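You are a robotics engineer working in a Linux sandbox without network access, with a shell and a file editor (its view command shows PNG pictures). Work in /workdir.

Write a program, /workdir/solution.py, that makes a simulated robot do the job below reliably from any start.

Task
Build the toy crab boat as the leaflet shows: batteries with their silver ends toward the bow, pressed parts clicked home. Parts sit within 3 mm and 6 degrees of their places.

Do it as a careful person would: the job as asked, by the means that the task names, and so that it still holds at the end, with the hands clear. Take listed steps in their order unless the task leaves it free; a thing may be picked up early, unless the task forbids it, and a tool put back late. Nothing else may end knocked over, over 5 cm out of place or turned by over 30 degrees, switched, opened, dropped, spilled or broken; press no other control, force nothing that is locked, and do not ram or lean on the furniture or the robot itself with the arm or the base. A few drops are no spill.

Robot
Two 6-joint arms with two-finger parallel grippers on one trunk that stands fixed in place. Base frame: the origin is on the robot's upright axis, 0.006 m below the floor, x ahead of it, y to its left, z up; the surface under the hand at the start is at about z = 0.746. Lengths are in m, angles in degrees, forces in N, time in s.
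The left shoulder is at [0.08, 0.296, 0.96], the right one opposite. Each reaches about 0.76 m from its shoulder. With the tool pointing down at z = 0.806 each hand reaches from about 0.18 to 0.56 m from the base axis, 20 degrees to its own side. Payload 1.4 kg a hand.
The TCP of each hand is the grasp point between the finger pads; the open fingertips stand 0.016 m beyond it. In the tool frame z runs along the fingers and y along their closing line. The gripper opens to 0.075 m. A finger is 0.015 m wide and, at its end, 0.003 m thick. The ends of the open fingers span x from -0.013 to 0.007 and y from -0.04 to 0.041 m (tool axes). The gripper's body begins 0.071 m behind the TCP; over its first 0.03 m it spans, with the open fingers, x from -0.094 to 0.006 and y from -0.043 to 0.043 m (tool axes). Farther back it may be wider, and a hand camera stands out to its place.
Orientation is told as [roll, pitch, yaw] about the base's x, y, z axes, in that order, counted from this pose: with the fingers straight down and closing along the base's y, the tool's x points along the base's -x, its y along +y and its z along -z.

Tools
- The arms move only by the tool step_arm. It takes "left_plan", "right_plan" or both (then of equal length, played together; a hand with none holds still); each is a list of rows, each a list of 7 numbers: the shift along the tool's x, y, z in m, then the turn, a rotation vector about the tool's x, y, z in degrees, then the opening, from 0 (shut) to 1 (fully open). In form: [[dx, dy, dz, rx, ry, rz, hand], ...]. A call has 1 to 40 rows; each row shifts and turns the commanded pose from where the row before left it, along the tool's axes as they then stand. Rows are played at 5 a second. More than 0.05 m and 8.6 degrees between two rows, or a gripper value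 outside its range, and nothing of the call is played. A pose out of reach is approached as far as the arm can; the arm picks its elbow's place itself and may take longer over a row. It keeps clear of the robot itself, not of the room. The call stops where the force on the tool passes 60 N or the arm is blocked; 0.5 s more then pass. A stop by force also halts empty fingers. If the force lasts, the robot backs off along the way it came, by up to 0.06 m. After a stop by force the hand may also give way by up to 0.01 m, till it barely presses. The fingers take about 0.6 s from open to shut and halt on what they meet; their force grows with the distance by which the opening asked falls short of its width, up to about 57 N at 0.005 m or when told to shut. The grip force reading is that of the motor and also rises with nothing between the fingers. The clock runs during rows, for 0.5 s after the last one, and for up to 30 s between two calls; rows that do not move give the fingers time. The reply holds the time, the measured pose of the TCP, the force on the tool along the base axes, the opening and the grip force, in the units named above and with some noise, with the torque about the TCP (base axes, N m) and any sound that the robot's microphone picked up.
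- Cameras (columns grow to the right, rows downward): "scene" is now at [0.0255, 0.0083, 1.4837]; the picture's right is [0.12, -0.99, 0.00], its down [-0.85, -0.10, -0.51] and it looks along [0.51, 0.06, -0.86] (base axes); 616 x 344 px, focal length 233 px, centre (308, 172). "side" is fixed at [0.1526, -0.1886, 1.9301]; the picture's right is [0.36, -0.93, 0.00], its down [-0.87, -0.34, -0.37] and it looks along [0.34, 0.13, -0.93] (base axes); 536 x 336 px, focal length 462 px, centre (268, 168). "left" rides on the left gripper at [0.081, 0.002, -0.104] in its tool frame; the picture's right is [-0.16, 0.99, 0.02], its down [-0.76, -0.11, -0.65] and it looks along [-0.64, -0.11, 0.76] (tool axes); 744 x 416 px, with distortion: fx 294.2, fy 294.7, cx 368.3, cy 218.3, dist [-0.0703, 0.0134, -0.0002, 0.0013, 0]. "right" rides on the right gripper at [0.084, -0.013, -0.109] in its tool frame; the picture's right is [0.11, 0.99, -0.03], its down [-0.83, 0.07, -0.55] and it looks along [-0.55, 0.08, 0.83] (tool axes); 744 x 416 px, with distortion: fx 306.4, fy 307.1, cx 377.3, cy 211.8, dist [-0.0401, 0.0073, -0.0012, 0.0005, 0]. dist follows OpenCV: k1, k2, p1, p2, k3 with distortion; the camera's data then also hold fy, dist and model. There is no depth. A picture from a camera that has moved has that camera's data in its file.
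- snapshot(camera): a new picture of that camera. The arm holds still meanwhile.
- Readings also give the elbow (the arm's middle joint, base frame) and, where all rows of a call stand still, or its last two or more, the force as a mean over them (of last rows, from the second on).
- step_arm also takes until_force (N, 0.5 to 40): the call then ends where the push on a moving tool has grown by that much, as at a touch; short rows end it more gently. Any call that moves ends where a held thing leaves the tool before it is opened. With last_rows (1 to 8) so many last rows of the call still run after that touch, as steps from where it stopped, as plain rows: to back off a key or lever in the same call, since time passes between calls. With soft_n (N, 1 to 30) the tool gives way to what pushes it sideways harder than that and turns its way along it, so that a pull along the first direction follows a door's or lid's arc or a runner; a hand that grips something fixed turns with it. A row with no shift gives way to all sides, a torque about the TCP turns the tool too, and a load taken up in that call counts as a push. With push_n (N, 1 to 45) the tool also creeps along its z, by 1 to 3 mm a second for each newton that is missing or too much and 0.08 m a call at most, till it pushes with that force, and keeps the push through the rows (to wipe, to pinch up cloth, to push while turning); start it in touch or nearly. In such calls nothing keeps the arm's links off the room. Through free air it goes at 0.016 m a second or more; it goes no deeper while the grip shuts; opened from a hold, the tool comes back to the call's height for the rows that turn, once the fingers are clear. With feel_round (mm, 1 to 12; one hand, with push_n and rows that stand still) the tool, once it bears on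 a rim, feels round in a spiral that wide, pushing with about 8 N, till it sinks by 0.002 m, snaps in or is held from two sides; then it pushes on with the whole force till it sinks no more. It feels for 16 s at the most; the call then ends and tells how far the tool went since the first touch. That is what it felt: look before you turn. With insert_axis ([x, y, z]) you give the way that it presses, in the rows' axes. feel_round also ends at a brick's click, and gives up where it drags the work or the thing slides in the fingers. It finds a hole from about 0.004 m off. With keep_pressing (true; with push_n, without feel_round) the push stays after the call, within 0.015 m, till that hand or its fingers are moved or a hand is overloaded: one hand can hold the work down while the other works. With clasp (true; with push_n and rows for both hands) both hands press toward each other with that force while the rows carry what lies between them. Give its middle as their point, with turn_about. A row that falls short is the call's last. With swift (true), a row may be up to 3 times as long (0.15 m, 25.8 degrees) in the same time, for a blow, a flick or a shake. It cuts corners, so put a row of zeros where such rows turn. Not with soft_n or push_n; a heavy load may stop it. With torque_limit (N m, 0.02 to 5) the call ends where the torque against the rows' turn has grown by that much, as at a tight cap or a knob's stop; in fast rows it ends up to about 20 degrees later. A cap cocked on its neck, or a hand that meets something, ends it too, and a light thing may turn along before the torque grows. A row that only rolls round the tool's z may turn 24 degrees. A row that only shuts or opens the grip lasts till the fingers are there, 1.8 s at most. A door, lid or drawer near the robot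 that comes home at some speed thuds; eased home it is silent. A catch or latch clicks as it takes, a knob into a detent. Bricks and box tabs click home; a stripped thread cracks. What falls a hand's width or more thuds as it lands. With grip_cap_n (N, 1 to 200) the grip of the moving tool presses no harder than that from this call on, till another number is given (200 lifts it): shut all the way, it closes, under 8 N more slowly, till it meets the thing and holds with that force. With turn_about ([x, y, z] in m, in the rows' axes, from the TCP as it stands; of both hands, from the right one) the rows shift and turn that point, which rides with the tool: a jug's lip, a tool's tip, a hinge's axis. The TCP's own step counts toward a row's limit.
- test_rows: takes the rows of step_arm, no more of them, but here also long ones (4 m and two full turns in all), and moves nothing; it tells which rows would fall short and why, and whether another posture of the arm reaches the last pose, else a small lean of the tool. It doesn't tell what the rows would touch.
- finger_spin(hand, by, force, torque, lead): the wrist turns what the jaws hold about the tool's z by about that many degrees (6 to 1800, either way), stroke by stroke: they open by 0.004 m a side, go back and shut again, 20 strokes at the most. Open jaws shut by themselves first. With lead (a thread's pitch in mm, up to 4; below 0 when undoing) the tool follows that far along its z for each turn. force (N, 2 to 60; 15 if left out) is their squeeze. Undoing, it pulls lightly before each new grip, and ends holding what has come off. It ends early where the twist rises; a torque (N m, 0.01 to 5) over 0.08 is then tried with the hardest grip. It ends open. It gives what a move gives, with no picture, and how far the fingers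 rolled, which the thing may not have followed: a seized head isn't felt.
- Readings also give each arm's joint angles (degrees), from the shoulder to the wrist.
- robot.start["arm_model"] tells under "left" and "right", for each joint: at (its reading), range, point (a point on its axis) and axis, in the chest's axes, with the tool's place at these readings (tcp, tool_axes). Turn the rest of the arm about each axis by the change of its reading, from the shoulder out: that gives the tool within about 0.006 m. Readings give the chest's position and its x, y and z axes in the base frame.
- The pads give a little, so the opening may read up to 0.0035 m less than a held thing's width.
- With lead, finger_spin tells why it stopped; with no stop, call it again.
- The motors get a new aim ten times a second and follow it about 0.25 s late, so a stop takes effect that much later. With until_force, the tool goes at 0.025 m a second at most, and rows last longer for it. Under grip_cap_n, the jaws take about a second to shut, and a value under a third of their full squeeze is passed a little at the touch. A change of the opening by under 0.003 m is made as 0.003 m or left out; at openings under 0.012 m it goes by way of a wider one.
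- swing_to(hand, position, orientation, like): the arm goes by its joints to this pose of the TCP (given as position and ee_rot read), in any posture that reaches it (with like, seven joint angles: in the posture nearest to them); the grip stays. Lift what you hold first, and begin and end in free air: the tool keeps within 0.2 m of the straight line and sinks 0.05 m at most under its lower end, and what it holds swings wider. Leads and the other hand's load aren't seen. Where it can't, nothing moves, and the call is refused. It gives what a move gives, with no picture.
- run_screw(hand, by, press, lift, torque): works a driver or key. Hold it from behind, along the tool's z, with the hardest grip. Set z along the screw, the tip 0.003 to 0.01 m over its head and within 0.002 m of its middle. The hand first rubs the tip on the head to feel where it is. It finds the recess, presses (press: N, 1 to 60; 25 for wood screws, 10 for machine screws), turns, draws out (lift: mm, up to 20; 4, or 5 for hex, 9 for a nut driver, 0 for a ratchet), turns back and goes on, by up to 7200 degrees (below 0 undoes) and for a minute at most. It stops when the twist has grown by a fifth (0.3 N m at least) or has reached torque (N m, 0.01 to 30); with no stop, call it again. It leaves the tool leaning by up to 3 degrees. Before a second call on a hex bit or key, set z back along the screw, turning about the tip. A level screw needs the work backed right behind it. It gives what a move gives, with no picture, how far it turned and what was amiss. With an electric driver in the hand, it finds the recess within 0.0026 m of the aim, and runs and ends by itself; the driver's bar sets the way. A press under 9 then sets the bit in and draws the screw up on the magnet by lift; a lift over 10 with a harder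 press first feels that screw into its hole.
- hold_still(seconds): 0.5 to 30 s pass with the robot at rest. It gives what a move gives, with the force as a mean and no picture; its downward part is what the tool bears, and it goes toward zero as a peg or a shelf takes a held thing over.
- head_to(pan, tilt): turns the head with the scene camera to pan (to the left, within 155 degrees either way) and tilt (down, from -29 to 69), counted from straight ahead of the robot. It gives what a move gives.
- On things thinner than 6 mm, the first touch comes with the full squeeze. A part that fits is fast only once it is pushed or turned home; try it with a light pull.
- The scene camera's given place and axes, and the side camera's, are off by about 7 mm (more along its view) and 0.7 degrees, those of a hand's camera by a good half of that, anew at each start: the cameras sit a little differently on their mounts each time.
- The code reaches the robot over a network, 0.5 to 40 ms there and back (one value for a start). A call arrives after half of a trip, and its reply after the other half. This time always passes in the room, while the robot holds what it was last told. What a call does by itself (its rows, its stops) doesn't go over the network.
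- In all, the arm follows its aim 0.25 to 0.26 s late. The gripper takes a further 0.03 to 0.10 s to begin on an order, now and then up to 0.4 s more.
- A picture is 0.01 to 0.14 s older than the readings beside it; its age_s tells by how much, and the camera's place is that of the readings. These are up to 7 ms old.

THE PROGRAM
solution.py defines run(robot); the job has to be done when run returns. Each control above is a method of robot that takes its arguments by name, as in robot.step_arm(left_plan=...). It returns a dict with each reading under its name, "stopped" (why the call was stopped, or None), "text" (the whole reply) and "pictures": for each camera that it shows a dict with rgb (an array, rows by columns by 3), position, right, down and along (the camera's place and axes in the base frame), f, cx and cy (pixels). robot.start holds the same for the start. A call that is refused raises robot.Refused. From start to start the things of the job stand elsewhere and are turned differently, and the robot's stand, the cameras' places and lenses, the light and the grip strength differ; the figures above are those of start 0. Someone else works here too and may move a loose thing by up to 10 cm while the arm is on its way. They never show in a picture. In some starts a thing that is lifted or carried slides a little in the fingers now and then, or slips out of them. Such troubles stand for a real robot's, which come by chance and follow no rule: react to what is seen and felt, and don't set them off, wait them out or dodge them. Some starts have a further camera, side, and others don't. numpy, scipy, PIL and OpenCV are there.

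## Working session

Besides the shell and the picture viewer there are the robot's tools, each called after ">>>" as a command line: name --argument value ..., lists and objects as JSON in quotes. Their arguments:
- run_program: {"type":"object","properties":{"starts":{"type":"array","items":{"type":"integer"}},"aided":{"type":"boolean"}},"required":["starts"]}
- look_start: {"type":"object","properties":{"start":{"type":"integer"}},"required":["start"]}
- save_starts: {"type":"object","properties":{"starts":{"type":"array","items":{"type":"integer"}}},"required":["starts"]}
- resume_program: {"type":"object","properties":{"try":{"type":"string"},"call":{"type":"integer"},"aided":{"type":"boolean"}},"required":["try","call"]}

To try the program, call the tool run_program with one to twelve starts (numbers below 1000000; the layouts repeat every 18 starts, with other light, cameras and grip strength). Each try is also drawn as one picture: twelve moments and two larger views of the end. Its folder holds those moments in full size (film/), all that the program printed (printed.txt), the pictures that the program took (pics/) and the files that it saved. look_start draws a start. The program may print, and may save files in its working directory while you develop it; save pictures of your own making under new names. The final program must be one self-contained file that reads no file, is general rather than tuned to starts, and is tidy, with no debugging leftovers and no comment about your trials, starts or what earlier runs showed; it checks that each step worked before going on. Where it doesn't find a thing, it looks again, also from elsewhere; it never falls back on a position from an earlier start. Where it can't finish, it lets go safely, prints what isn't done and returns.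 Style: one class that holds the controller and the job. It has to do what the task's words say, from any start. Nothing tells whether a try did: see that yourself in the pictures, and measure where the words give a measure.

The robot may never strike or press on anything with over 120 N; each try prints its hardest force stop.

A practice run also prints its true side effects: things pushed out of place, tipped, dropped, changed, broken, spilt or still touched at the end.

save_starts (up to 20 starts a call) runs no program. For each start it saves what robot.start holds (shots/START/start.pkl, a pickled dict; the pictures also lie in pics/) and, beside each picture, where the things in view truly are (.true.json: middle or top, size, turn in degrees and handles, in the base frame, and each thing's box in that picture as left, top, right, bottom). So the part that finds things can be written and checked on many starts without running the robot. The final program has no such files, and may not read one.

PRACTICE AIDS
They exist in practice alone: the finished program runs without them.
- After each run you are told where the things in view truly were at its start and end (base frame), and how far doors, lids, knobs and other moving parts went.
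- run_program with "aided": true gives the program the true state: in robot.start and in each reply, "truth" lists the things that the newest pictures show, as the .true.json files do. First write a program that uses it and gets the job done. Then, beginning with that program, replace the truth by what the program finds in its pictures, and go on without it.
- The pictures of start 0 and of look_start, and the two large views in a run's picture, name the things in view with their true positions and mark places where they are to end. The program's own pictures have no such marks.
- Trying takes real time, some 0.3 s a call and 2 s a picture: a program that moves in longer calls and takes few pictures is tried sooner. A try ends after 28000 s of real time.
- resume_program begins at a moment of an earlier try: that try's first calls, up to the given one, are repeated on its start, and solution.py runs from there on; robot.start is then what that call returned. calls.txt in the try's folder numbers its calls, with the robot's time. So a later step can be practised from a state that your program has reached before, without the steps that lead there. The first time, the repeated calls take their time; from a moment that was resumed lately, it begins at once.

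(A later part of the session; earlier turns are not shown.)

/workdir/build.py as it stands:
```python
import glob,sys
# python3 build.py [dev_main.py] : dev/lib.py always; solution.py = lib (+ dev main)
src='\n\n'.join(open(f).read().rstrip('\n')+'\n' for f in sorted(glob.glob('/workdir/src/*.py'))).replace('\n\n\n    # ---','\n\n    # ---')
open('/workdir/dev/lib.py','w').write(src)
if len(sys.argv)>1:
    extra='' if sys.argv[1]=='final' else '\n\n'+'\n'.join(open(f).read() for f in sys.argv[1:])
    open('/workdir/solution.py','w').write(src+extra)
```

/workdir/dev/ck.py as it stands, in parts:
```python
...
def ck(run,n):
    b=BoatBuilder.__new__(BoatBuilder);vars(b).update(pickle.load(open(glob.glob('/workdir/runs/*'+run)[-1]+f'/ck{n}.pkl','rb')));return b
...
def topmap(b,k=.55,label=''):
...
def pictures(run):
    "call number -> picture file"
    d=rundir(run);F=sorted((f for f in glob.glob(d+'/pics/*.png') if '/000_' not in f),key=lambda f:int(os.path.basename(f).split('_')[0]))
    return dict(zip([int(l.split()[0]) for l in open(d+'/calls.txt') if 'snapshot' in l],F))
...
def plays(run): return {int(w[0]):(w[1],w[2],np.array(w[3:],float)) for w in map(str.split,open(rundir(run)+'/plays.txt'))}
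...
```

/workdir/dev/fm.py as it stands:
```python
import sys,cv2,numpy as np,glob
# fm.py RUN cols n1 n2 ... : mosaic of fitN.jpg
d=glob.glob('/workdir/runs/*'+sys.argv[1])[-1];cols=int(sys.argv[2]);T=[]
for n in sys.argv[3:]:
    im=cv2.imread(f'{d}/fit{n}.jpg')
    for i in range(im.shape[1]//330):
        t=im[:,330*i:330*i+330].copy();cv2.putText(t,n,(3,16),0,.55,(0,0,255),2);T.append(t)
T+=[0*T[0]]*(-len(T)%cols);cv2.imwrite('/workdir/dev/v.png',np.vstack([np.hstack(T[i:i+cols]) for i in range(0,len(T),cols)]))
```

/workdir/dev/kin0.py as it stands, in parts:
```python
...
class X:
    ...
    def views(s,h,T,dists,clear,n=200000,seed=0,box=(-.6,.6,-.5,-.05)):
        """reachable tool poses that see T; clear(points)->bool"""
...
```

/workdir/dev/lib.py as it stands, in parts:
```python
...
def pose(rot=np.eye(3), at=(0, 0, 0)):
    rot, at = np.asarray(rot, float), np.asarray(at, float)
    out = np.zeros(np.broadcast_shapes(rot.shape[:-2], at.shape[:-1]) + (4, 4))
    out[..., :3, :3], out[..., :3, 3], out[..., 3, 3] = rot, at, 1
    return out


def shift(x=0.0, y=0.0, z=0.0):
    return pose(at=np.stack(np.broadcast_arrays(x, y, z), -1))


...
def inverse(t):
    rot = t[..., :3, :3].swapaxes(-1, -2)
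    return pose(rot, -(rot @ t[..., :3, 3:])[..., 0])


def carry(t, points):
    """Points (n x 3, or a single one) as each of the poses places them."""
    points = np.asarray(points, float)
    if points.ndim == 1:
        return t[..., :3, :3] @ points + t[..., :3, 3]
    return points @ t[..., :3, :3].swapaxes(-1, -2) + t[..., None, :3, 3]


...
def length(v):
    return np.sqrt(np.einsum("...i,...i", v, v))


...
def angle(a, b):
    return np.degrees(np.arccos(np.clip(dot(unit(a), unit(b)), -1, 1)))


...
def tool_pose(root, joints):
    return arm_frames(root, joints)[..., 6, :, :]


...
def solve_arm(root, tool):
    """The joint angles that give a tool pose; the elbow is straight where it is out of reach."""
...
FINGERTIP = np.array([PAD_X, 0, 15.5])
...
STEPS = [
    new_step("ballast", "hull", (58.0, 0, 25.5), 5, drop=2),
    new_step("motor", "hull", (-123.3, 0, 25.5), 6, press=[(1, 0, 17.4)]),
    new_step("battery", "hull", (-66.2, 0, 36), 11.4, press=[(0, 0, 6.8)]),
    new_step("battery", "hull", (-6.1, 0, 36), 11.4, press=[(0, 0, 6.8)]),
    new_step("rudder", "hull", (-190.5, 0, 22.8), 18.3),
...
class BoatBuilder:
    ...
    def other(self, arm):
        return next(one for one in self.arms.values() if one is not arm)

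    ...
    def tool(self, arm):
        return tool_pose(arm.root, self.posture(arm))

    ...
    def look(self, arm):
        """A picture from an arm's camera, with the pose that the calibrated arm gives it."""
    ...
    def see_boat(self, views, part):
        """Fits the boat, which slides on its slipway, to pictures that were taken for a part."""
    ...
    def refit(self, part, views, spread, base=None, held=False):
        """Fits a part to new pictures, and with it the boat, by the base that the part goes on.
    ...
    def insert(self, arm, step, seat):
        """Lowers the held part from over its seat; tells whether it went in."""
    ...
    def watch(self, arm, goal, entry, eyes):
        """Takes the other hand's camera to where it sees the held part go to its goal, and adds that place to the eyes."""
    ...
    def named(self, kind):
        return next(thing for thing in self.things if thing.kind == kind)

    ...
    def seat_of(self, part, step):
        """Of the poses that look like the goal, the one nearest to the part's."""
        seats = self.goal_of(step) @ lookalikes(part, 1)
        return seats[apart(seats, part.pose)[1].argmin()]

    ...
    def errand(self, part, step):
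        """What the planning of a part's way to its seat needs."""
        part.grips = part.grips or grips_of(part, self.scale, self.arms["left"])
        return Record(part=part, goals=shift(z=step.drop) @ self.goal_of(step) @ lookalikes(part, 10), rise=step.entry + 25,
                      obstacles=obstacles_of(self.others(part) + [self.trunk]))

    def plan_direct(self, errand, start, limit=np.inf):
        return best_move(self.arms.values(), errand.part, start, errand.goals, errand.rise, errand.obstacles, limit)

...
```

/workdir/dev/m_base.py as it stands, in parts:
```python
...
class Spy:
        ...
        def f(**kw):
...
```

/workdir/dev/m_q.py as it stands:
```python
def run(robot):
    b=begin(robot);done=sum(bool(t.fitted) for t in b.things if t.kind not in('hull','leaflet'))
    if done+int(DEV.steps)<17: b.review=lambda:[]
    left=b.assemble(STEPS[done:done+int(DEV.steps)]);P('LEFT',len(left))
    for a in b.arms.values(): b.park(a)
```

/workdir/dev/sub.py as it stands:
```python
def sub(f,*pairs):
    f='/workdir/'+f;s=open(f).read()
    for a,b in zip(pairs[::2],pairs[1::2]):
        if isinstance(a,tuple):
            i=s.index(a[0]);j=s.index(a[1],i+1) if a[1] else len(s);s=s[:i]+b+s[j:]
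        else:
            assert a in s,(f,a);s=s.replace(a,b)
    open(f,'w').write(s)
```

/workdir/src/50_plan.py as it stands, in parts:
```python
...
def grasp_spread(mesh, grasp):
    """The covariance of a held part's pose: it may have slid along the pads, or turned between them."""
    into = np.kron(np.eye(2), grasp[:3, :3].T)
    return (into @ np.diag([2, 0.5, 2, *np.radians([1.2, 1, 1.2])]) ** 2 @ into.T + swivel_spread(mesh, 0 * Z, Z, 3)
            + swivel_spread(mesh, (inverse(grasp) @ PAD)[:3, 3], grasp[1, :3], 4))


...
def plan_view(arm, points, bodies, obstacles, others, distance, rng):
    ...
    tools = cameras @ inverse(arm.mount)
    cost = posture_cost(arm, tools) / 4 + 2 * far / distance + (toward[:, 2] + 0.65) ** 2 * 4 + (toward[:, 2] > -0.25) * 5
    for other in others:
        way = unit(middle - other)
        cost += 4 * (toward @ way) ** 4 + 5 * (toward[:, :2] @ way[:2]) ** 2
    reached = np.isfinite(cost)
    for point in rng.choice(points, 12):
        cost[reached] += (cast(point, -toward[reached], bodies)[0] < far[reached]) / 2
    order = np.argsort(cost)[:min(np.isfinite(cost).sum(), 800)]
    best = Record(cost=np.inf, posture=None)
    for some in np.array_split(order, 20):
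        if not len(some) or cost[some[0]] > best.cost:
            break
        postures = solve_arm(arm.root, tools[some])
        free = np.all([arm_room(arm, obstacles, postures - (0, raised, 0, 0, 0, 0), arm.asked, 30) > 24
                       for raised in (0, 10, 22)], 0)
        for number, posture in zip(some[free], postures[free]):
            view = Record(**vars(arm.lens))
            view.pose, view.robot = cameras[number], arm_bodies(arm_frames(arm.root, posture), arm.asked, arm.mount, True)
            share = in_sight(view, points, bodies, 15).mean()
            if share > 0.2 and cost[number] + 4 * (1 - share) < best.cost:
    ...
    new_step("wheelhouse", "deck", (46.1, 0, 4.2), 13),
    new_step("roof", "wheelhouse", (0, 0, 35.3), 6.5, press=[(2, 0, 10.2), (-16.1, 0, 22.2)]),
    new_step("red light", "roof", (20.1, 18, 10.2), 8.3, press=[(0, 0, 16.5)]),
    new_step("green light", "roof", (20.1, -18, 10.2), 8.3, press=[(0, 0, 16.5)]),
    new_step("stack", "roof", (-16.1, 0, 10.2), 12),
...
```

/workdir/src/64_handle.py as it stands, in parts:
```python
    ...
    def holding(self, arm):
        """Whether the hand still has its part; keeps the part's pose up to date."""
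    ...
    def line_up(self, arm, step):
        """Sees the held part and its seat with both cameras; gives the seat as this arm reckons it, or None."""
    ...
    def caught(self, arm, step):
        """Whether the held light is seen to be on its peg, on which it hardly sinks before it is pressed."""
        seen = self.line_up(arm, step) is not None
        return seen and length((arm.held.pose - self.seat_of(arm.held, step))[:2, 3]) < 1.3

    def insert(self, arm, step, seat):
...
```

```bash
cd /workdir/dev && cat > t29.py <<'E'
from ck import *
import lib
for run,n in(('045_start63',1127),('043_start71',1480)):
    b=ck(run,n);part=b.named('green light');step=STEPS[15];e=b.errand(part,step);m=b.plan_direct(e,part.pose);arm=m.arm
    print(run,m.cost,angle((m.goal@m.grip)[:3,2],-Z),solve_arm(arm.root,m.goal@m.grip),'cam',(m.goal@m.grip@arm.mount)[:3,3]-m.goal[:3,3])
    arm.held,arm.grasp,arm.opening=part,inverse(m.grip),13;arm.joints=arm.aim=solve_arm(arm.root,shift(z=22)@m.goal@m.grip);part.pose=shift(z=22)@m.goal
    S=[];f=lib.in_sight
    def g(v,*a): r=f(v,*a);S.append((r.mean(),v.pose[:3,3]-m.goal[:3,3]));return r
    lib.in_sight=g;b.travel=lambda a,p:print('go',p,(tool_pose(a.root,p)@a.mount)[:3,3]-m.goal[:3,3]) or True;b.park=lambda a:None
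    t=time.time();b.watch(arm,m.goal,8.3,[]);lib.in_sight=f;print(len(S),sorted(S,key=lambda s:-s[0])[:5],time.time()-t)
E
python3 t29.py
```

```text
045_start63 23.173650480342374 49.993248925028965 [ 41.3  53.2  70.9  61.8 -49.1  83.4] cam [-20.   31.3 145.1]
go [-13.2  29.8  75.9  34.2 -33.9 -62.9] [ 49.7 380.  142.8]
1 [(np.float64(0.2375), array([ 49.7, 380. , 142.8]))] 0.37604331970214844
043_start71 24.093693631805614 50.1579560055526 [ 35.3  51.5  76.6  47.3 -49.3  96.6] cam [-20.5  29.3 155.9]
0 [] 0.7384765148162842
```

```bash
cd /workdir && python3 - <<'E'
import sys;sys.path.insert(0,'dev')
from sub import sub
sub('src/50_plan.py','''sum(), 800)]
    best = Record(cost=np.inf, posture=None)
    for some in np.array_split(order, 20):
        if not len(some) or cost[some[0]] > best.cost:
''','''sum(), 4000)]
    best = Record(cost=np.inf, posture=None)
    for first in range(0, len(order), 40):
        some = order[first:first + 40]
        if cost[some[0]] > best.cost or first >= 800 and best.posture is not None:
''')
E
python3 build.py; cd dev; python3 t29.py | cut -c1-250
```

```text
045_start63 23.173650480342374 49.993248925028965 [ 41.3  53.2  70.9  61.8 -49.1  83.4] cam [-20.   31.3 145.1]
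go [-13.2  29.8  75.9  34.2 -33.9 -62.9] [ 49.7 380.  142.8]
1 [(np.float64(0.2375), array([ 49.7, 380. , 142.8]))] 0.35718679428100586
043_start71 24.093693631805614 50.1579560055526 [ 35.3  51.5  76.6  47.3 -49.3  96.6] cam [-20.5  29.3 155.9]
go [  -3.7   33.7   85.9   29.2  -71.2 -103.7] [ 67.6 410.3 111.9]
7 [(np.float64(0.2875), array([ 67.6, 410.3, 111.9])), (np.float64(0.0375), array([  1.6, 347.1, 127.6])), (np.float64(0.0), array([ -3. , 377. , 224.9])), (np.float64(0.0), array([-183.6,  339. ,  232.6])), (np.float64(0.0), array([-92.9, 359.3,  91
```

```bash
cd /workdir && awk '$1>=1020 && $1<=1060' runs/048_start37/log.txt | sed -E 's/ +/ /g; s/\[ /[/g' | cut -c1-150 | awk '!/refit/ || ++c[$1]<=2'; cd dev; python3 fm.py 048_start37 4 $(ls ../runs/048_start37 | grep -E "fit10([3-5].)\.jpg" | sed 's/[^0-9]//g' | head -4)
```

```text
1021 1758 2046 settle 5 1.8
1024 1763 2051 picked True op 12.6 33.4
1031 1779 2084 refit [34 54] [72 504] mv [-1.6 0.6 0.1] 1.5 c [0.1 -0.3 -0.5] [-0.7 0.3 -0.3] [-1. 0. 0.5]
1031 1779 2084 refit [34 55] [72 505] mv [-1.8 0.5 0.1] 2.0 c [0.3 -0.4 -0.6] [-0.9 0.4 -0.5] [-1. 0.1 0.5]
1036 1784 2102 refit [30 53] [72 495] mv [-1.4 0.6 -0.1] 0.2 c [0.1 -0.3 -0.8] [-0.7 0.1 -0.1] [-1.2 0.3 0.5]
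1036 1784 2102 refit [29 54] [70 496] mv [-0.2 -0.3 -0.9] 1.6 c [0.4 -0.5 -1. ] [-0.9 0.3 -0.2] [-1.3 0.4 0.5]
1044 1793 2132 boat [-1.2 -3.2 0. ]
1044 1793 2132 refit [20 52] [68 478] mv [1.8 -0.7 -0.4] 1.1 c [0.4 0.4 -0.9] [-0.8 -0.4 -0.5] [-1.4 -0.8 0.1]
1044 1793 2132 refit [24 53] [68 483] mv [-0.2 0.6 -0.9] 1.4 c [0.1 0.6 -0.8] [-0.6 -0.6 -0.4] [-1.3 -0.9 0.1]
1044 1793 2135 slid True 24 [3.6 1. ]
1044 1793 2135 caught False [5.5 -3.8 5.9]
1044 1793 2135 inserted False [-0.7 -3.4 4.7 -0.5 0.1 -0.4] entry 8.4
1052 1808 2182 settle 6 0.3
1056 1811 2198 refit [21 53] [74 483] mv [-0.6 0.5 -0.4] 0.3 c [0.2 -0.1 -1. ] [-0.7 -0.1 -0.4] [-1.5 0.1 0.4]
1056 1811 2198 refit [19 52] [82 483] mv [-1.2 1. -0.9] 1.2 c [0.3 -0.1 -1.1] [-0.8 -0. -0.5] [-1.5 0.2 0.4]
1056 1811 2198 caught False [-1.1 1.6 8.9]
1056 1811 2198 inserted False [-1.3 3.5 7.3 1. 0.4 -0.1] entry 8.4
1060 1815 2214 refit [23 54] [72 494] mv [-0.5 0.4 -0.2] 0.2 c [0.2 -0.1 -0.8] [-0.7 -0. -0.4] [-1.4 0.3 0.5]
1060 1815 2214 refit [27 53] [70 495] mv [-1.1 0.3 -0.8] 0.9 c [0.2 -0.2 -0.9] [-0.8 0. -0.5] [-1.4 0.2 0.5]
```

View /workdir/dev/v.png

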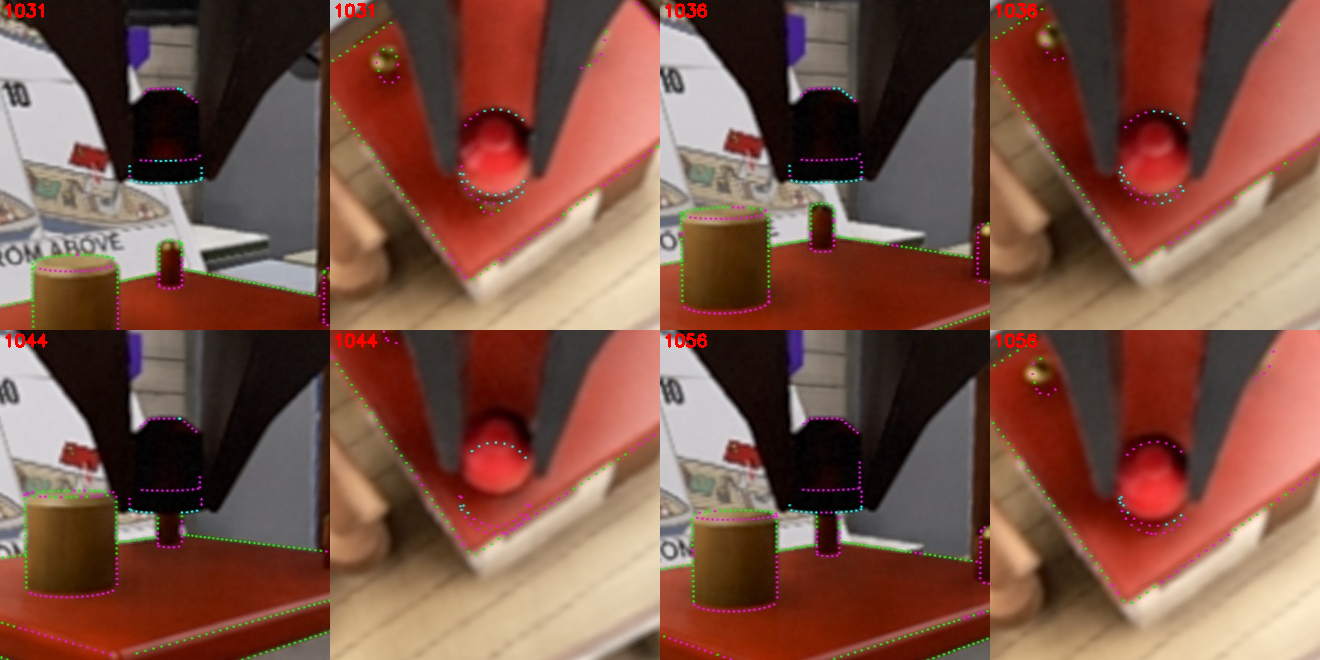

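```bash
cd /workdir && sed -n '/def see_boat/,$p' src/62_look.py | cut -c1-170; sed -n '/^def grasp_spread/,/^def /p' src/*.py | head -14
```

```text
    def see_boat(self, views, part):
        """Fits the boat, which slides on its slipway, to pictures that were taken for a part."""
        boat = [thing for thing in self.others(part) if thing.fitted]
        hull = boat[0]
        for _ in range(3):
            cameras, places, fits = [view.pose for view in views], np.array([thing.pose for thing in boat]), []
            for ahead in (0, -7, 7):
                place_all(views + boat, [*cameras, *pose(at=ahead * hull.pose[:3, 0]) @ places])
                movers = camera_movers(views) + [(boat, upright_spread(hull.pose, 4, 0.2, 0.2, 1))]
                fit = fit_edges(views, self.scene() + [TABLE], boat, movers, (20, 12, 6), lights=LIGHTS)
                fits.append((fit.scores @ fit.counts / (fit.counts.sum() + 60), [one.pose for one in views + boat]))
            score, best = max(fits, key=lambda fit: fit[0])
            place_all(views + boat, best if score > 0.25 else [*cameras, *places])
            if apart(hull.pose, places[0])[0] < 4:
                break

    def refit(self, part, views, spread, base=None, held=False):
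        """Fits a part to new pictures, and with it the boat, by the base that the part goes on.

        A held part rides with the first view."""
        bodies, movers = [part], camera_movers(views) + [([part], spread)]
        if held:
            movers[0][0].append(part)
        if base:
            bodies.append(base)
            boat = [thing for thing in self.others(part) if thing.fitted]
            movers.append((boat, upright_spread(boat[0].pose, 1, 0.3, 0.3, 0.5)))
        focus = None if part.kind in BIG else carry(part.pose, part.mesh.middle * (1, 1, 0))
        raised = carry(part.pose, part.mesh.corners)[:, 2].min() > 3
        reaches = (18, 10, 5, 3)[bool(base) or all(np.trace(view.slack) < 4 for view in views):]
        return fit_edges(views, self.scene() + [TABLE], bodies, movers, reaches, focus=focus, lights=LIGHTS[:4 if raised else 1])

    def best_fit(self, part, views, guesses, base, held=False, more=(), enough=0):
        """Fits a part from each guess, which is a doubt, a pose and its spread, and from more while none is good enough.

        The part, the views and the boat stay as the best fit leaves them."""
        movers, fits = views + self.scene(), []
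        before = [one.pose for one in movers]
        for doubt, place, spread in [*guesses, *more]:
            if len(fits) < len(guesses) or max(fit.score for fit in fits) < enough:
                place_all(movers + [part], before + [place])
                score = self.refit(part, views, spread, base, held).scores[0]
                fits.append(Record(score=score - doubt, doubt=doubt, places=[one.pose for one in movers]))
        best = max(fits, key=lambda fit: fit.score)
        place_all(movers, best.places)
        return best
def grasp_spread(mesh, grasp):
    """The covariance of a held part's pose: it may have slid along the pads, or turned between them."""
    into = np.kron(np.eye(2), grasp[:3, :3].T)
    return (into @ np.diag([2, 0.5, 2, *np.radians([1.2, 1, 1.2])]) ** 2 @ into.T + swivel_spread(mesh, 0 * Z, Z, 3)
            + swivel_spread(mesh, (inverse(grasp) @ PAD)[:3, 3], grasp[1, :3], 4))


def grips_of(part, scale, arm, holds=HOLDS):
```

```bash
cd /workdir && python3 - <<'E'
import sys;sys.path.insert(0,'dev')
from sub import sub
sub('src/64_handle.py','''        seen = self.line_up(arm, step) is not None
        return seen and length((arm.held.pose - self.seat_of(arm.held, step))[:2, 3]) < 1.3
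''','''        part, views = arm.held, [self.look(arm), self.look(self.other(arm))]
        if not self.holding(arm):
            return False
        self.see_boat(views, part)
        part.pose = views[0].pose @ inverse(arm.mount) @ arm.grasp
        self.refit(part, views, grasp_spread(part.mesh, arm.grasp) / 20, self.named(step.base), True)
        off = (part.pose - self.seat_of(part, step))[:3, 3]
        return length(off[:2]) < (2.2 if off[2] < step.entry * self.scale - 1.2 else 1.3)
''')
sub('src/50_plan.py','(0, 0, 35.3), 6.5','(0, 0, 36), 6','(20.1, 18, 10.2), 8.3','(20.1, 18, 10.2), 8','(20.1, -18, 10.2), 8.3','(20.1, -18, 10.2), 8')
E
python3 build.py dev/m_base.py dev/m_q.py
```

```text
(no output)
```

>>> run_program --starts '[39,44,48]' --aided true

```text
start 39: the program ran to its end; ended at 2196 s after 1192 calls; force stops 0; side effects: none; picture: runs/049_start39/film.png
truly, at the start (base frame, m): ballast bar middle [0.497, 0.19, 0.756], turned 72.0 degrees; toy creel middle [0.364, 0.424, 0.761], turned -90.0 degrees; toy creel middle [0.36, 0.27, 0.761], turned -122.0 degrees; fish hatch middle [0.435, 0.189, 0.758], turned -8.0 degrees; winch drum middle [0.668, 0.135, 0.759], turned 89.0 degrees; wheelhouse middle [0.7, -0.26, 0.77], turned 138.0 degrees; smoke stack middle [0.433, -0.323, 0.766], turned -31.0 degrees; boat mast middle [0.699, -0.023, 0.819], turned -86.0 degrees; life ring middle [0.419, -0.526, 0.753], turned 103.0 degrees; boat rudder middle [0.613, 0.381, 0.779], turned -1.0 degrees; battery middle [0.682, 0.418, 0.755], turned -22.0 degrees; battery middle [0.506, 0.278, 0.755], turned -42.0 degrees; boat motor middle [0.322, 0.185, 0.757], turned 139.0 degrees; boat deck middle [0.39, -0.063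, 0.76], turned -89.0 degrees; cabin roof middle [0.604, -0.355, 0.76], turned 11.0 degrees; red side light middle [0.542, -0.469, 0.754], turned 79.0 degrees
truly, at the end (base frame, m): ballast bar middle [0.567, -0.127, 0.784], turned -85.0 degrees; toy creel middle [0.551, 0.082, 0.842], turned -86.0 degrees; toy creel middle [0.555, 0.038, 0.842], turned -86.0 degrees; fish hatch middle [0.558, -0.007, 0.839], turned -85.0 degrees; winch drum middle [0.561, -0.051, 0.844], turned 94.0 degrees; wheelhouse middle [0.566, -0.114, 0.85], turned -85.0 degrees; smoke stack middle [0.565, -0.097, 0.897], turned -42.0 degrees; boat mast middle [0.57, -0.166, 0.899], turned -83.0 degrees; life ring middle [0.572, -0.198, 0.833], turned -177.0 degrees; boat rudder middle [0.545, 0.155, 0.795], turned -84.0 degrees; battery middle [0.562, -0.059, 0.787], turned -87.0 degrees; battery middle [0.557, 0.006, 0.787], turned -85.0 degrees; boat motor middle [0.552, 0.073, 0.785], turned -85.0 degrees; boat deck middle [0.562, -0.065, 0.836], turned -86.0 degrees; cabin roof middle [0.566, -0.114, 0.879], turned -85.0 degrees

start 44: the program ran to its end; ended at 2334 s after 1252 calls; force stops 0; side effects: none; picture: runs/049_start44/film.png
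truly, at the start (base frame, m): ballast bar middle [0.397, 0.022, 0.753], turned -112.0 degrees; toy creel middle [0.383, -0.669, 0.758], turned -129.0 degrees; toy creel middle [0.373, 0.364, 0.758], turned 163.0 degrees; fish hatch middle [0.321, 0.293, 0.755], turned -119.0 degrees; winch drum middle [0.653, 0.045, 0.756], turned 157.0 degrees; wheelhouse middle [0.323, -0.539, 0.765], turned 79.0 degrees; smoke stack middle [0.66, -0.447, 0.762], turned -31.0 degrees; boat mast middle [0.465, 0.283, 0.807], turned 122.0 degrees; life ring middle [0.406, -0.483, 0.75], turned -37.0 degrees; boat rudder middle [0.4, 0.208, 0.765], turned 174.0 degrees; battery middle [0.61, 0.226, 0.759], turned 179.0 degrees; battery middle [0.394, 0.264, 0.752], turned -163.0 degrees; boat motor middle [0.34, 0.213, 0.754], turned -71.0 degrees; boat deck middle [0.383, -0.223, 0.757], turned -84.0 degrees; cabin roof middle [0.475, 0.114, 0.756], turned -14.0 degrees; red side light middle [0.504, -0.438, 0.751], turned -44.0 degrees
truly, at the end (base frame, m): ballast bar middle [0.534, -0.231, 0.777], turned -85.0 degrees; toy creel middle [0.516, -0.052, 0.826], turned 95.0 degrees; toy creel middle [0.52, -0.089, 0.826], turned 95.0 degrees; fish hatch middle [0.524, -0.128, 0.824], turned -84.0 degrees; winch drum middle [0.446, -0.231, 0.755], turned -64.0 degrees; wheelhouse middle [0.533, -0.219, 0.833], turned -85.0 degrees; smoke stack middle [0.412, 0.154, 0.755], turned -35.0 degrees; boat mast middle [0.537, -0.264, 0.876], turned 97.0 degrees; life ring middle [0.539, -0.291, 0.819], turned 156.0 degrees; boat rudder middle [0.511, 0.011, 0.786], turned -85.0 degrees; battery middle [0.528, -0.172, 0.78], turned -86.0 degrees; battery middle [0.523, -0.116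, 0.78], turned -84.0 degrees; boat motor middle [0.517, -0.059, 0.778], turned -84.0 degrees; boat deck middle [0.529, -0.177, 0.821], turned -85.0 degrees; cabin roof middle [0.533, -0.219, 0.858], turned -84.0 degrees; red side light middle [0.551, -0.236, 0.866], turned 45.0 degrees

start 48: the program ran to its end; ended at 1962 s after 1017 calls; force stops 0; side effects: none; picture: runs/049_start48/film.png
truly, at the start (base frame, m): ballast bar middle [0.547, 0.322, 0.75], turned -35.0 degrees; toy creel middle [0.343, 0.213, 0.755], turned -18.0 degrees; toy creel middle [0.323, 0.267, 0.755], turned -65.0 degrees; fish hatch middle [0.292, 0.113, 0.752], turned 79.0 degrees; winch drum middle [0.524, 0.159, 0.761], turned 97.0 degrees; wheelhouse middle [0.385, -0.537, 0.763], turned 17.0 degrees; smoke stack middle [0.476, -0.63, 0.759], turned -75.0 degrees; boat mast middle [0.405, 0.245, 0.808], turned 80.0 degrees; life ring middle [0.479, -0.458, 0.747], turned 161.0 degrees; boat rudder middle [0.678, 0.123, 0.763], turned 10.0 degrees; battery middle [0.687, 0.232, 0.749], turned 110.0 degrees; battery middle [0.617, -0.006, 0.749], turned 53.0 degrees; boat motor middle [0.548, -0.565, 0.751], turned -7.0 degrees; boat deck middle [0.347, -0.139, 0.754], turned -96.0 degrees; cabin roof middle [0.558, -0.495, 0.753], turned -155.0 degrees; red side light middle [0.357, -0.392, 0.748], turned -60.0 degrees
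truly, at the end (base frame, m): ballast bar middle [0.493, -0.264, 0.776], turned 87.0 degrees; toy creel middle [0.502, -0.11, 0.829], turned -93.0 degrees; toy creel middle [0.504, -0.07, 0.829], turned 87.0 degrees; fish hatch middle [0.5, -0.152, 0.827], turned 87.0 degrees; winch drum middle [0.497, -0.193, 0.831], turned 86.0 degrees; wheelhouse middle [0.493, -0.252, 0.837], turned -93.0 degrees; smoke stack middle [0.494, -0.236, 0.88], turned -25.0 degrees; boat mast middle [0.491, -0.299, 0.882], turned 87.0 degrees; life ring middle [0.489, -0.329, 0.821], turned -74.0 degrees; boat rudder middle [0.508, -0.002, 0.785], turned -94.0 degrees; battery middle [0.497, -0.2, 0.779], turned -94.0 degrees; battery middle [0.5, -0.14, 0.779], turned -93.0 degrees; boat motor middle [0.504, -0.078, 0.777], turned -94.0 degrees; boat deck middle [0.496, -0.206, 0.824], turned -93.0 degrees; cabin roof middle [0.493, -0.252, 0.863], turned -93.0 degrees; red side light middle [0.51, -0.273, 0.873], turned 59.0 degrees
```

```bash
cd /workdir; dev/sm 049 | cut -c1-230
```

```text
## 049_start39
 70:explored True 1.081 []
70 ballast: <70L c9 w26> <87R c16 w26> <113R c12 w58> r10 in m[0.2 0.8 1.3 2.6 -0.6 0.7] 
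170 motor: <170L c18 w26> in !snap PT[18] ok 
205 battery: <205L c16 w15> in !snap PT[18] ok 
248 battery: <248L c36 w15> in !snap PT[12] ok 
297 rudder: <297L c10 w4> in m[1.1 0.5 -0.3 0.2 -1.6 1.8] 
333 gather: <333L c8 w19> s14 locT <359R c7 w7> locT <384R c23 w4> 
405 deck: <405R c11 w53> in !snap PT[12] 470:boat [-3.1 0.4 -0] ok 
470 creel: <470L c14 w42> 487:boat [3.6 -0.2 -0.1] in ok 
517 creel: <517L c12 w42> in ok 
553 drum: <553R c12 w19> in m[0 0.1 0.1 -0.2 0 -0.9] 
598 hatch: <598L c13 w13> in m[0.2 0.3 0.5 0.1 -0.1 0.4] 
642 ring: <642R c14 w38> in m[0.8 -0.2 -0.2 -0 -0.1 0.1] 
682 mast: <682R c11 w7> in m[-0.1 -0.2 0.3 0.3 0.2 4.7] 714:swivel m[-0.1 -0.2 0.7 0.1 0.1 3.5] 738:swivel m[-0.2 -0.3 0.6 0.1 0.4 2.4] 
754 wheelhouse: <754R c14 w4> PF[3] in m[-0.7 0.4 -0.3 -0.1 0.4 0.2] 
797 roof: <797R c16 w12> in !snap PT[7] ok 
841 red light: <841R c15 w14> <858R c23 w14> cT[-0.2 -0.2 8.5] in PF[18] cT[-0.2 -0.1 4.9] !snap PT[30] ok 
918 green light: <918R c8 w19> locT <948R c20 w14> cF[1 -0.9 9.5] x cT[0.8 -0.7 9.4] in PF[18] cT[1 -0.8 7.6] !(right hand): the arm was blocked; the PF[30] m[0.1 -0.1 6 0.5 -0 -0.4] 1025:tamp PF[25] m[0.3 0.4 5.6 -2.2 1.3 -0.3] 1
1138 stack: <1138R c10 w23> PF[3] in m[0.2 0 1 0.2 -0.3 -0.1] 
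 m[0 -1.3 0.8 -0.8 -1.6 0.9]
1181 rudder: 
 m[-0.3 -0.3 0.5 -0 0.2 2]
1190 mast: 
 1190:LEFT 0 end 1190 2187 2481
## 049_start44
 70:explored True 0.924 []
70 ballast: <70R c12 w22> 85:slid True 2 [4.5 0.3] r2 in m[0.2 -0.1 0.2 0.3 -0.6 -0.1] 
101 motor: <101R c19 w22> in !snap PT[18] ok 
144 battery: <144L c16 w13> <165R c14 w13> in !snap PT[7] ok 
209 battery: <209L c6 w13> 224:slid True 14 [4.9 6.1] s14 locT <243R c11 w13> in !snap PT[3] ok 
295 rudder: <295L c8 w3> <315L c11 w3> in m[0.5 0.4 -0.2 0.6 -0.9 -1] 
347 gather: <347R c10 w20> 
372 deck: <372R c9 w43> 394:boat [-7.4 -4.2 0.1] x x 452:boat [0 0 0.] in PF[42] 494:boat [4.9 4.6 0.1] m[-3.7 -0.1 4.4 7.1 0.5 2.2] <494R c10 w43> 519:boat [0 0 0.] in !snap PT[12] 558:boat [0 0 0.] ok 
558 creel: <558L c17 w35> r24 x r24 x r3 in ok 
697 creel: <697R c12 w35> r2 in ok 
736 drum: <736L c18 w48> <755R c10 w16> 760:noappr nopick s14 s50 s140 s120 s120 801:SKIPPED 
801 hatch: <801L c9 w11> <820R c11 w11> r2 in m[0.2 -0.1 0.3 0.3 0.1 0.7] 
861 ring: <861R c13 w32> in m[-0.1 -0.4 0.1 0.1 -0.2 0.5] 
896 mast: <896L c10 w6> <919R c10 w6> in m[-0.2 -0.2 0.5 0.1 0.2 1] 
955 wheelhouse: <955R c9 w46> in m[-0 -0.2 -0.2 -0.4 -0.1 -0.3] 
987 roof: <987R c14 w11> 992:noappr nopick s14 s50 s14 locT <1009L c10 w11> <1030R c11 w11> in !snap PT[7] ok 
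1073 red light: <1073R c33 w12> cT[1.1 0.4 9] in !snap PT[12] ok 
1122 green light: <1122R c15 w12> <1139R c28 w12> cT[0 -0.1 7.2] in !snap PT[12] ok 
1185 stack: <1185R c9 w20> 1188:noappr nopick s14 s50 s140 s120 s120 1234:SKIPPED 
 m[0.4 -0.2 -0 0.3 -1.6 0.2]
1242 rudder: 
 m[-0.5 -0.1 0.4 0.4 0.1 1.7]
1250 mast: 
 1250:LEFT 0 end 1250 2323 2531
## 049_start48
 70:explored True 0.999 []
70 ballast: <70L c10 w24> <90R c11 w24> in m[-0.1 0.4 0.2 0.8 0.2 0.4] 
124 motor: <124R c12 w24> <145R c13 w24> in PF[18] m[0.5 -0.1 0.9 -0.3 -0.3 -0.1] 183:tamp !snap PT[25] ok 
196 battery: <196L c23 w48> <225R c13 w14> in !snap PT[12] ok 
265 battery: <265L c27 w48> <297R c13 w14> in !snap PT[7] ok 
339 rudder: <339L c16 w4> in m[0.6 -0.1 -0.1 -0.3 -1.4 -1.3] 
373 gather: 
373 deck: <373R c8 w47> in !snap PT[12] 414:boat [0 0 0.] ok 
414 creel: <414L c12 w38> <433R c10 w38> r2 in ok 
467 creel: <467L c10 w38> <488R c10 w38> r2 in ok 
528 drum: <528L c12 w17> <549R c10 w17> PF[3] in m[0.1 -0.2 0.3 0.2 0 -0.4] 
586 hatch: <586R c10 w12> r2 in m[0.2 0.4 0.5 -0.1 -0.1 0] 
624 ring: <624R c13 w35> in m[0.1 0.5 -0.4 -0.1 -0.3 0.2] 
655 mast: <655L c9 w7> <674R c11 w6> !(right hand): the held thing left the  687:NO WAY right [36.9 33.9 74.8 59.6 22.5 74.3] [-1.8 20.5 94.6 687:LOST s14 s50 s140 locT <715R c19 w6> in m[-0 0.2 0 -0.2 0.1 21.9] 750:swivel m[0.2 -
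771 wheelhouse: <771R c13 w50> PF[3] in m[-0.2 -0.1 -0.1 0 -0 0.1] 
804 roof: <804R c11 w11> 822:slid True 31 [0.8 2.1] 835:slid True 5 [11.6 12.2] r2 in !snap PT[12] ok 
864 red light: <864R c28 w13> cT[0.1 0.2 6.7] in !snap PT[7] ok 
912 green light: <912R c24 w13> 934:NOWATCH cT[-0.2 -1.5 3.7] in !snap PT[7] ok 
958 stack: <958R c9 w21> 973:slid True 3 [4.3 1.1] r2 in m[-0.4 0.5 0.9 0 0 -0] 
 m[0.3 -0.2 0.4 -0.2 -1.9 -0.9]
1009 rudder: 
 m[0.5 0 0.2 0.1 -0.3 0.3]
1015 mast: 
 1015:LEFT 0 end 1015 1952 2026
```

```bash
cd /workdir && dev/sm 049_start39 | grep green | cut -c200-; dev/sm 049_start48 | grep "655 mast" | cut -c200-;  awk '($1>=347 && $1<=372) || ($1>=736 && $1<=801) || ($1>=1185 && $1<=1234)' runs/049_start44/log.txt | sed -E 's/ +/ /g; s/\[ /[/g' | cut -c1-150 | awk '!/refit/ || ++c[$1]<=1' | cut -d' ' -f1,2,5- ; sed -n '/def look_at/,/def see_boat/p' src/62_look.py | cut -c1-170
```

```text
 m[0.3 0.4 5.6 -2.2 1.3 -0.3] 1046:tamp PF[25] m[-0.2 0.1 5.8 -1.3 3.1 -0.5] 1062:tamp PF[25] m[-0 0 6.1 -0.7 5.1 -0] <1079R c15 w14> cF[1.3 0.9 10] x cT[-0.1 0.1 9.3] in PF[18] cT[-0.3 0.1 7.3] !snap !(right hand): the arm was blocked; the PT[36] ok 
.2 0.1 21.9] 750:swivel m[0.2 -0 0.4 -0.1 -0.2 -0.2] 
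 347 refit [50 45] [224 389] mv [0.5 -0.3 -0.6] 1.6 c [-0.2 0.7 0.4] [0.1 -0.2 -0.2] [-0.1 0.1 -0.1]
 347 misfit [0.5 0.4 -0.2 0.6 -0.9 -1. ] 
 347 ===== rudder True
 347 ===== gather
 347 pick stack [660.6 -439.2 0.1] up[0. 0. 1.] hd-142 right c10 w20 op36 tilt 40>40 to[364.3 72.1 0. ]
 352 refit [72] [109] mv [1.3 0.2 -0.7] 1.2 c
 359 picked True op 19.2 38.1
 362 refit [69] [95] mv [0.2 1.1 1.6] 0.3 c
 367 settle 4 2.0
 372 ===== gather True
 372 ===== deck
 372 pick deck [382.9 -216.6 -0.2] up[0. -0. 1.] hd-83 right c9 w43 op59 tilt 10>10 to[526.1 -172.1 64.4]
 736 refit [71 66] [300 916] mv [0. -0. 0.2] 0.0 c [-0.3 0.4 -0.1] [0.1 -0.4 -0.6] [-0.3 0.6 -0.1]
 736 misfit [0. 0. 0. 0. 0. 0.] 
 736 ===== creel True
 736 ===== drum
 736 pick drum [651.5 53.4 8.4] up[0. -0. 1.] hd-23 left c18 w48 op64 tilt 45>5 to[356.3 -38.2 10.2]
 741 refit [44] [130] mv [0.6 -1.2 -0.2] 1.1 c
 746 picked True op 47.0 36.1
 749 refit [60] [138] mv [0.6 -1.3 0.8] 0.2 c
 755 pick drum [356.5 -37.5 16.8] up[-0.6 0. 0.8] hd-58 right c10 w16 op32 tilt 15>15 to[527.2 -157.6 82.4]
 760 refit [12] [129] mv [-0.4 1.5 -0.1] 6.5 c
 760 noappr
 760 picked False op 32.2 0.1
 766 search 14 2 None
 769 search 50 3 None
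 778 search 140 6 None
 787 search 120 7 None
 796 search 120 7 None
 801 SKIPPED
 801 ===== drum True
 801 ===== hatch
 801 pick hatch [317.1 298.4 0.3] up[-0. 0. 1.] hd61 left c9 w11 op27 tilt 6>5 to[302.3 155.5 0. ]
1185 2162 [47 58] [49 113] mv [0.1 0. 0.4] 0.1 c [-0.3 -0.1 -0.7] [-0.5 -0.3 -0.5]
1185 2162 [0. 0. 0. 0. 0. 0.] 
1185 2162 green light True
1185 2162 stack
1185 2162 stack [362.2 70.2 9.8] up[-0. -0. 1.] hd-60 right c9 w20 op36 tilt 20>20 to[530.9 -198.2 110.3]
1188 2168 [11] [111] mv [2.4 -1.7 0.1] 0.3 c
1188 2168
1188 2168 False op 36.3 0.0
1196 2185 14 2 None
1199 2190 50 3 None
1208 2209 140 6 None
1221 2243 120 7 None
1230 2264 120 7 None
1234 2280
1234 2280 stack True
    def look_at(self, points, part, count, distance, views=()):
        """Adds so many pictures of the points to the views, from different sides; the part hides nothing."""
        views = list(views)
        arm = min((arm for arm in self.arms.values() if not arm.held), key=lambda arm: length(points.mean(0) - arm.root[:3, 3]))
        arm.asked = 0
        self.park(self.other(arm))
        for _ in range(count):
            plan = plan_view(arm, points, self.others(part), self.obstacles(arm), [view.pose[:3, 3] for view in views],
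                             distance, self.rng)
            if plan.posture is not None and self.travel(arm, plan.posture):
                views.append(self.look(arm))
        return views

    def close_views(self, part, views=()):
        """Makes up two close pictures of a part."""
        points = carry(part.pose, surface_points(part.mesh, 24)[0])
        return self.look_at(points, part, 2 - len(views), 120 + part.mesh.radius, views) if len(views) < 2 else views

    def spots_round(self, part, middle, reach, spacing):
        """Places within reach of a point on which a part could lie."""
        spots = grid(middle - reach, middle + reach, spacing).reshape(-1, 3)
        spots = spots[inside(self.top, spots) > 0]
        spots[:, 2], owners = ground_under(spots, self.others(part))
        return spots[np.array([thing.kind != "leaflet" for thing in self.others(part)] + [True])[owners]]

    def search(self, part, views, middle, reach):
        """Seeks a part within reach of a point, however it may lie."""
        scene, spots = self.others(part), self.spots_round(part, middle, reach, 12 if part.kind in BIG else 4)
        for view in views:
            index_colours(view, self.top, scene)
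        found = []
        for rests, count, lean in ((part.rests[:2], 8, 0), (part.rests, 20, 10)):
            if not found or found[0].score < 0.52:
                found += filter(None, [find_thing(views, part, spots, scene, rests, self.rng, count, lean)])
        return max(found, key=lambda one: one.score, default=None)

    def inspect(self, part, place):
        """Takes two close looks at a place where a part may lie, and fits the part to them."""
        part.pose = place
        views = self.close_views(part)
        if (abs(carry(inverse(self.named("hull").pose), place[:3, 3])[:2]) < (230, 70)).all():
            self.see_boat(views, part)
        found = best_mimic(views, part, fitted(views, part, place, self.others(part), 4), self.others(part), 4)
        if found.score < 0.55:
            rival = self.search(part, views, carry(place, part.mesh.middle), 14)
            found = rival if rival and rival.score > found.score + 0.08 else found
        mistakable = part.kind == "ballast" or carry(found.pose, part.mesh.corners)[:, 2].min() > 3
        part.pose, part.sure = found.pose, found.score > (0.45 if mistakable else 0.36)
        return views

    def locate(self, part):
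        """Looks where a part should be, then round that place, and at last all over the table."""
        place, views = part.pose, []
        middle = self.named("hull").pose[:3, 3] + 100 * X if place is None else carry(place, part.mesh.middle)
        if place is not None:
            views = self.inspect(part, place)
        cells = grid((300, -600), (750, 650), 200).reshape(-1, 3)
        for cell, reach in [(middle, 50), (middle, 140)] + [(cell, 120) for cell in cells[length(cells - middle).argsort()]]:
            spots = self.spots_round(part, cell, reach, reach / 6) + 6 * Z
            if part.sure or len(spots) < 20:
                continue
            part.pose, views = place, views[-4:]
            for _ in range(1 if reach < 100 else 3):
                unseen = ~view_ranks(views[-2:], spots, self.others(part), 2).any(0) if views else []
                views = self.look_at(spots[unseen] if np.sum(unseen) > 8 else spots, part, 1, 130 + reach / 2, views)
            found = self.search(part, views, cell, reach)
            views += self.inspect(part, found.pose) if found else []
        part.pose = part.pose if part.sure else place
        return part.sure

    def see_boat(self, views, part):
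```

```bash
cd /workdir/dev && cat > t30.py <<'E'
from ck import *
run,c,a,z=sys.argv[1],*map(int,sys.argv[2:5]);b=ck(run,c)
for n,(who,h,v) in plays(run).items():
    if a<=n<=z:
        arm=b.arms[h];arm.joints,arm.aim=v[12:18],v[18:24];print(n,who,h[0],carry(b.tool(arm),FINGERTIP),'q',v[12:18],'lead',v[18:24]-v[12:18],'F',v[24:27],v[27])
E
python3 t30.py 049_start44 347 358 372; python3 t30.py 049_start44 736 746 755; sed -n '/^def levelled/,/^def /p' ../src/*.py | head -12
```

```text
358 set_fingers r [ 668.6 -439.8   10.7] q [-13.3  66.3  57.   17.9   0.    3.9] lead [ 0.   0.8 -0.4  0.6  0.4 -0.3] F [-3.2  0.2  0. ] 19.2
359 glide r [ 669.1 -439.6   51. ] q [-13.2  62.5  54.8  23.8   0.    3.9] lead [ 0.  -2.1 -1.   0.9  0.4 -0.4] F [-0.4 -0.2 -1.1] 19.2
360 glide r [363.7  80.7  49.5] q [ 47.2  34.2 108.5  -0.   14.1  20.1] lead [ 0.1  0.8  0.5 -0.5  0.5  0.5] F [ 0.3 -0.5  1.4] 19.2
363 glide r [365.2  76.4  21.1] q [ 46.5  38.1 109.8  -5.   14.2  20. ] lead [-0.3  2.1  1.  -3.  -0.2 -0. ] F [-3.  -2.4  8.7] 19.2
364 settle r [365.   76.5  20.9] q [ 46.5  38.1 109.8  -4.9  14.1  20. ] lead [-0.3  2.6  0.5 -2.9 -0.1  0.8] F [-3.3 -2.6  8.9] 19.2
365 settle r [365.3  76.4  20.8] q [ 46.5  38.1 109.8  -4.9  14.2  20.1] lead [-0.2  2.7  0.4 -3.  -0.2  0.8] F [-4.2 -4.1  8.9] 19.2
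366 settle r [365.3  76.5  20.8] q [ 46.5  38.1 109.8  -4.9  14.3  20.1] lead [-0.2  2.9  0.4 -3.1  0.6  1.1] F [-5.1 -4.  10.6] 19.2
367 settle r [365.3  76.4  20.9] q [ 46.5  38.1 109.8  -4.9  14.3  20.1] lead [-0.2  2.9  0.4 -3.3  0.3  1.1] F [-3.8 -3.4  9. ] 19.2
368 glide r [364.9  76.7  20.7] q [ 46.8  38.1 109.8  -5.   14.1  20. ] lead [ 0.3  3.1  1.2 -4.2 -0.9  0. ] F [-2.7 -4.3 11.1] 19.2
369 push r [364.6  76.6  21.2] q [ 46.7  38.  109.8  -4.9  14.2  20. ] lead [ 0.1  0.1 -0.  -0.1 -0.1  0. ] F [-1.1 -1.4  5.5] 19.2
370 set_fingers r [365.4  76.   21.6] q [ 46.7  37.9 109.8  -4.9  14.2  20. ] lead [ 0.2  0.2 -0.  -0.1 -0.1  0. ] F [ 0.1 -0.1  0.7] 24.4
371 set_fingers r [365.1  76.3  21.6] q [ 46.7  37.9 109.8  -4.9  14.1  20. ] lead [ 0.1  0.2 -0.  -0.1 -0.   0. ] F [-0.3  0.4 -0.4] 43.3
372 glide r [352.3  43.6  65.3] q [ 44.4  26.2 117.    0.3  15.5  21.8] lead [-0.5 -1.4  0.6  1.3  0.7  0.7] F [ 1.2  3.  -0.8] 43.3
746 glide l [652.6  51.7  43.5] q [-21.8  62.9  58.9  12.5  -5.1  -0.5] lead [-0.2 -2.1 -1.4  1.1 -0.4 -0.5] F [ 0.2 -0.1 -1.3] 47.0
747 glide l [354.4 -41.6  46.1] q [-49.   52.1  67.9  54.4  -4.5  -8.3] lead [-0.   1.5  0.1  1.6  0.6 -0.8] F [-1.2  0.6  1.8] 47.0
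750 glide l [356.1 -37.3  13.5] q [-48.4  55.   70.4  49.4  -4.5  -8.7] lead [ 0.3  1.4  1.  -1.1  0.8 -0.4] F [ 0.9 -1.9  3.7] 47.0
751 glide l [356.4 -37.2  13.1] q [-48.4  55.   70.5  49.3  -4.4  -8.5] lead [ 0.1  2.1  1.3 -2.1  0.8  0.7] F [ 1.4 -2.   8.8] 47.0
752 push l [356.5 -37.1  13.8] q [-48.4  54.9  70.4  49.4  -4.5  -8.5] lead [ 0.   0.1  0.1 -0.1  0.1  0. ] F [-0.4 -0.6  3.7] 47.0
753 set_fingers l [356.6 -36.9  13.9] q [-48.4  54.8  70.4  49.5  -4.6  -8.6] lead [-0.   0.1  0.  -0.1  0.2  0.1] F [-0.2 -0.2  0.2] 52.9
754 set_fingers l [355.2 -38.3  13.8] q [-48.5  54.9  70.4  49.5  -4.9  -8.5] lead [ 0.   0.1  0.1 -0.2  0.5  0. ] F [-0.5 -0.2  0. ] 72.2
755 glide l [351.2 -33.8  70.5] q [-48.3  48.7  68.1  57.8  -4.9  -8.6] lead [ 0.5 -1.3 -1.9  1.1  0.4 -0.8] F [-1.3  0.1 -2.7] 72.2
def levelled(thing, place):
    """The pose nearest to a given one in which a thing lies as it would on a level top."""
    ups = (thing.rests[:, 2, :3] @ lookalikes(thing, 2)[:, :3, :3]).reshape(-1, 3) @ place[:3, :3].T
    middle = pose(at=carry(place, thing.mesh.middle))
    place = middle @ pose(Rotation.align_vectors([Z], [ups[ups[:, 2].argmax()]])[0].as_matrix()) @ inverse(middle) @ place
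    lowest = carry(place, thing.mesh.corners)[:, 2].min()
    return shift(z=-lowest * (lowest < 3)) @ place


def fitted(views, thing, place, scene, lean=0, stretch=1e-6):
```

```bash
cd /workdir/dev && python3 - <<'E'
from ck import *
P=pictures('049_start44');b=ck('049_start44',736)
ims=[cv2.resize(cv2.imread(P[n]),(600,335)) for n in(362,749,765 if 765 in P else 766)]
t=cv2.resize(topmap(b),(600,335));cv2.imwrite('v.png',np.vstack([np.hstack(ims[:2]),np.hstack([ims[2],t])]))
E
```

```text
(no output)
```

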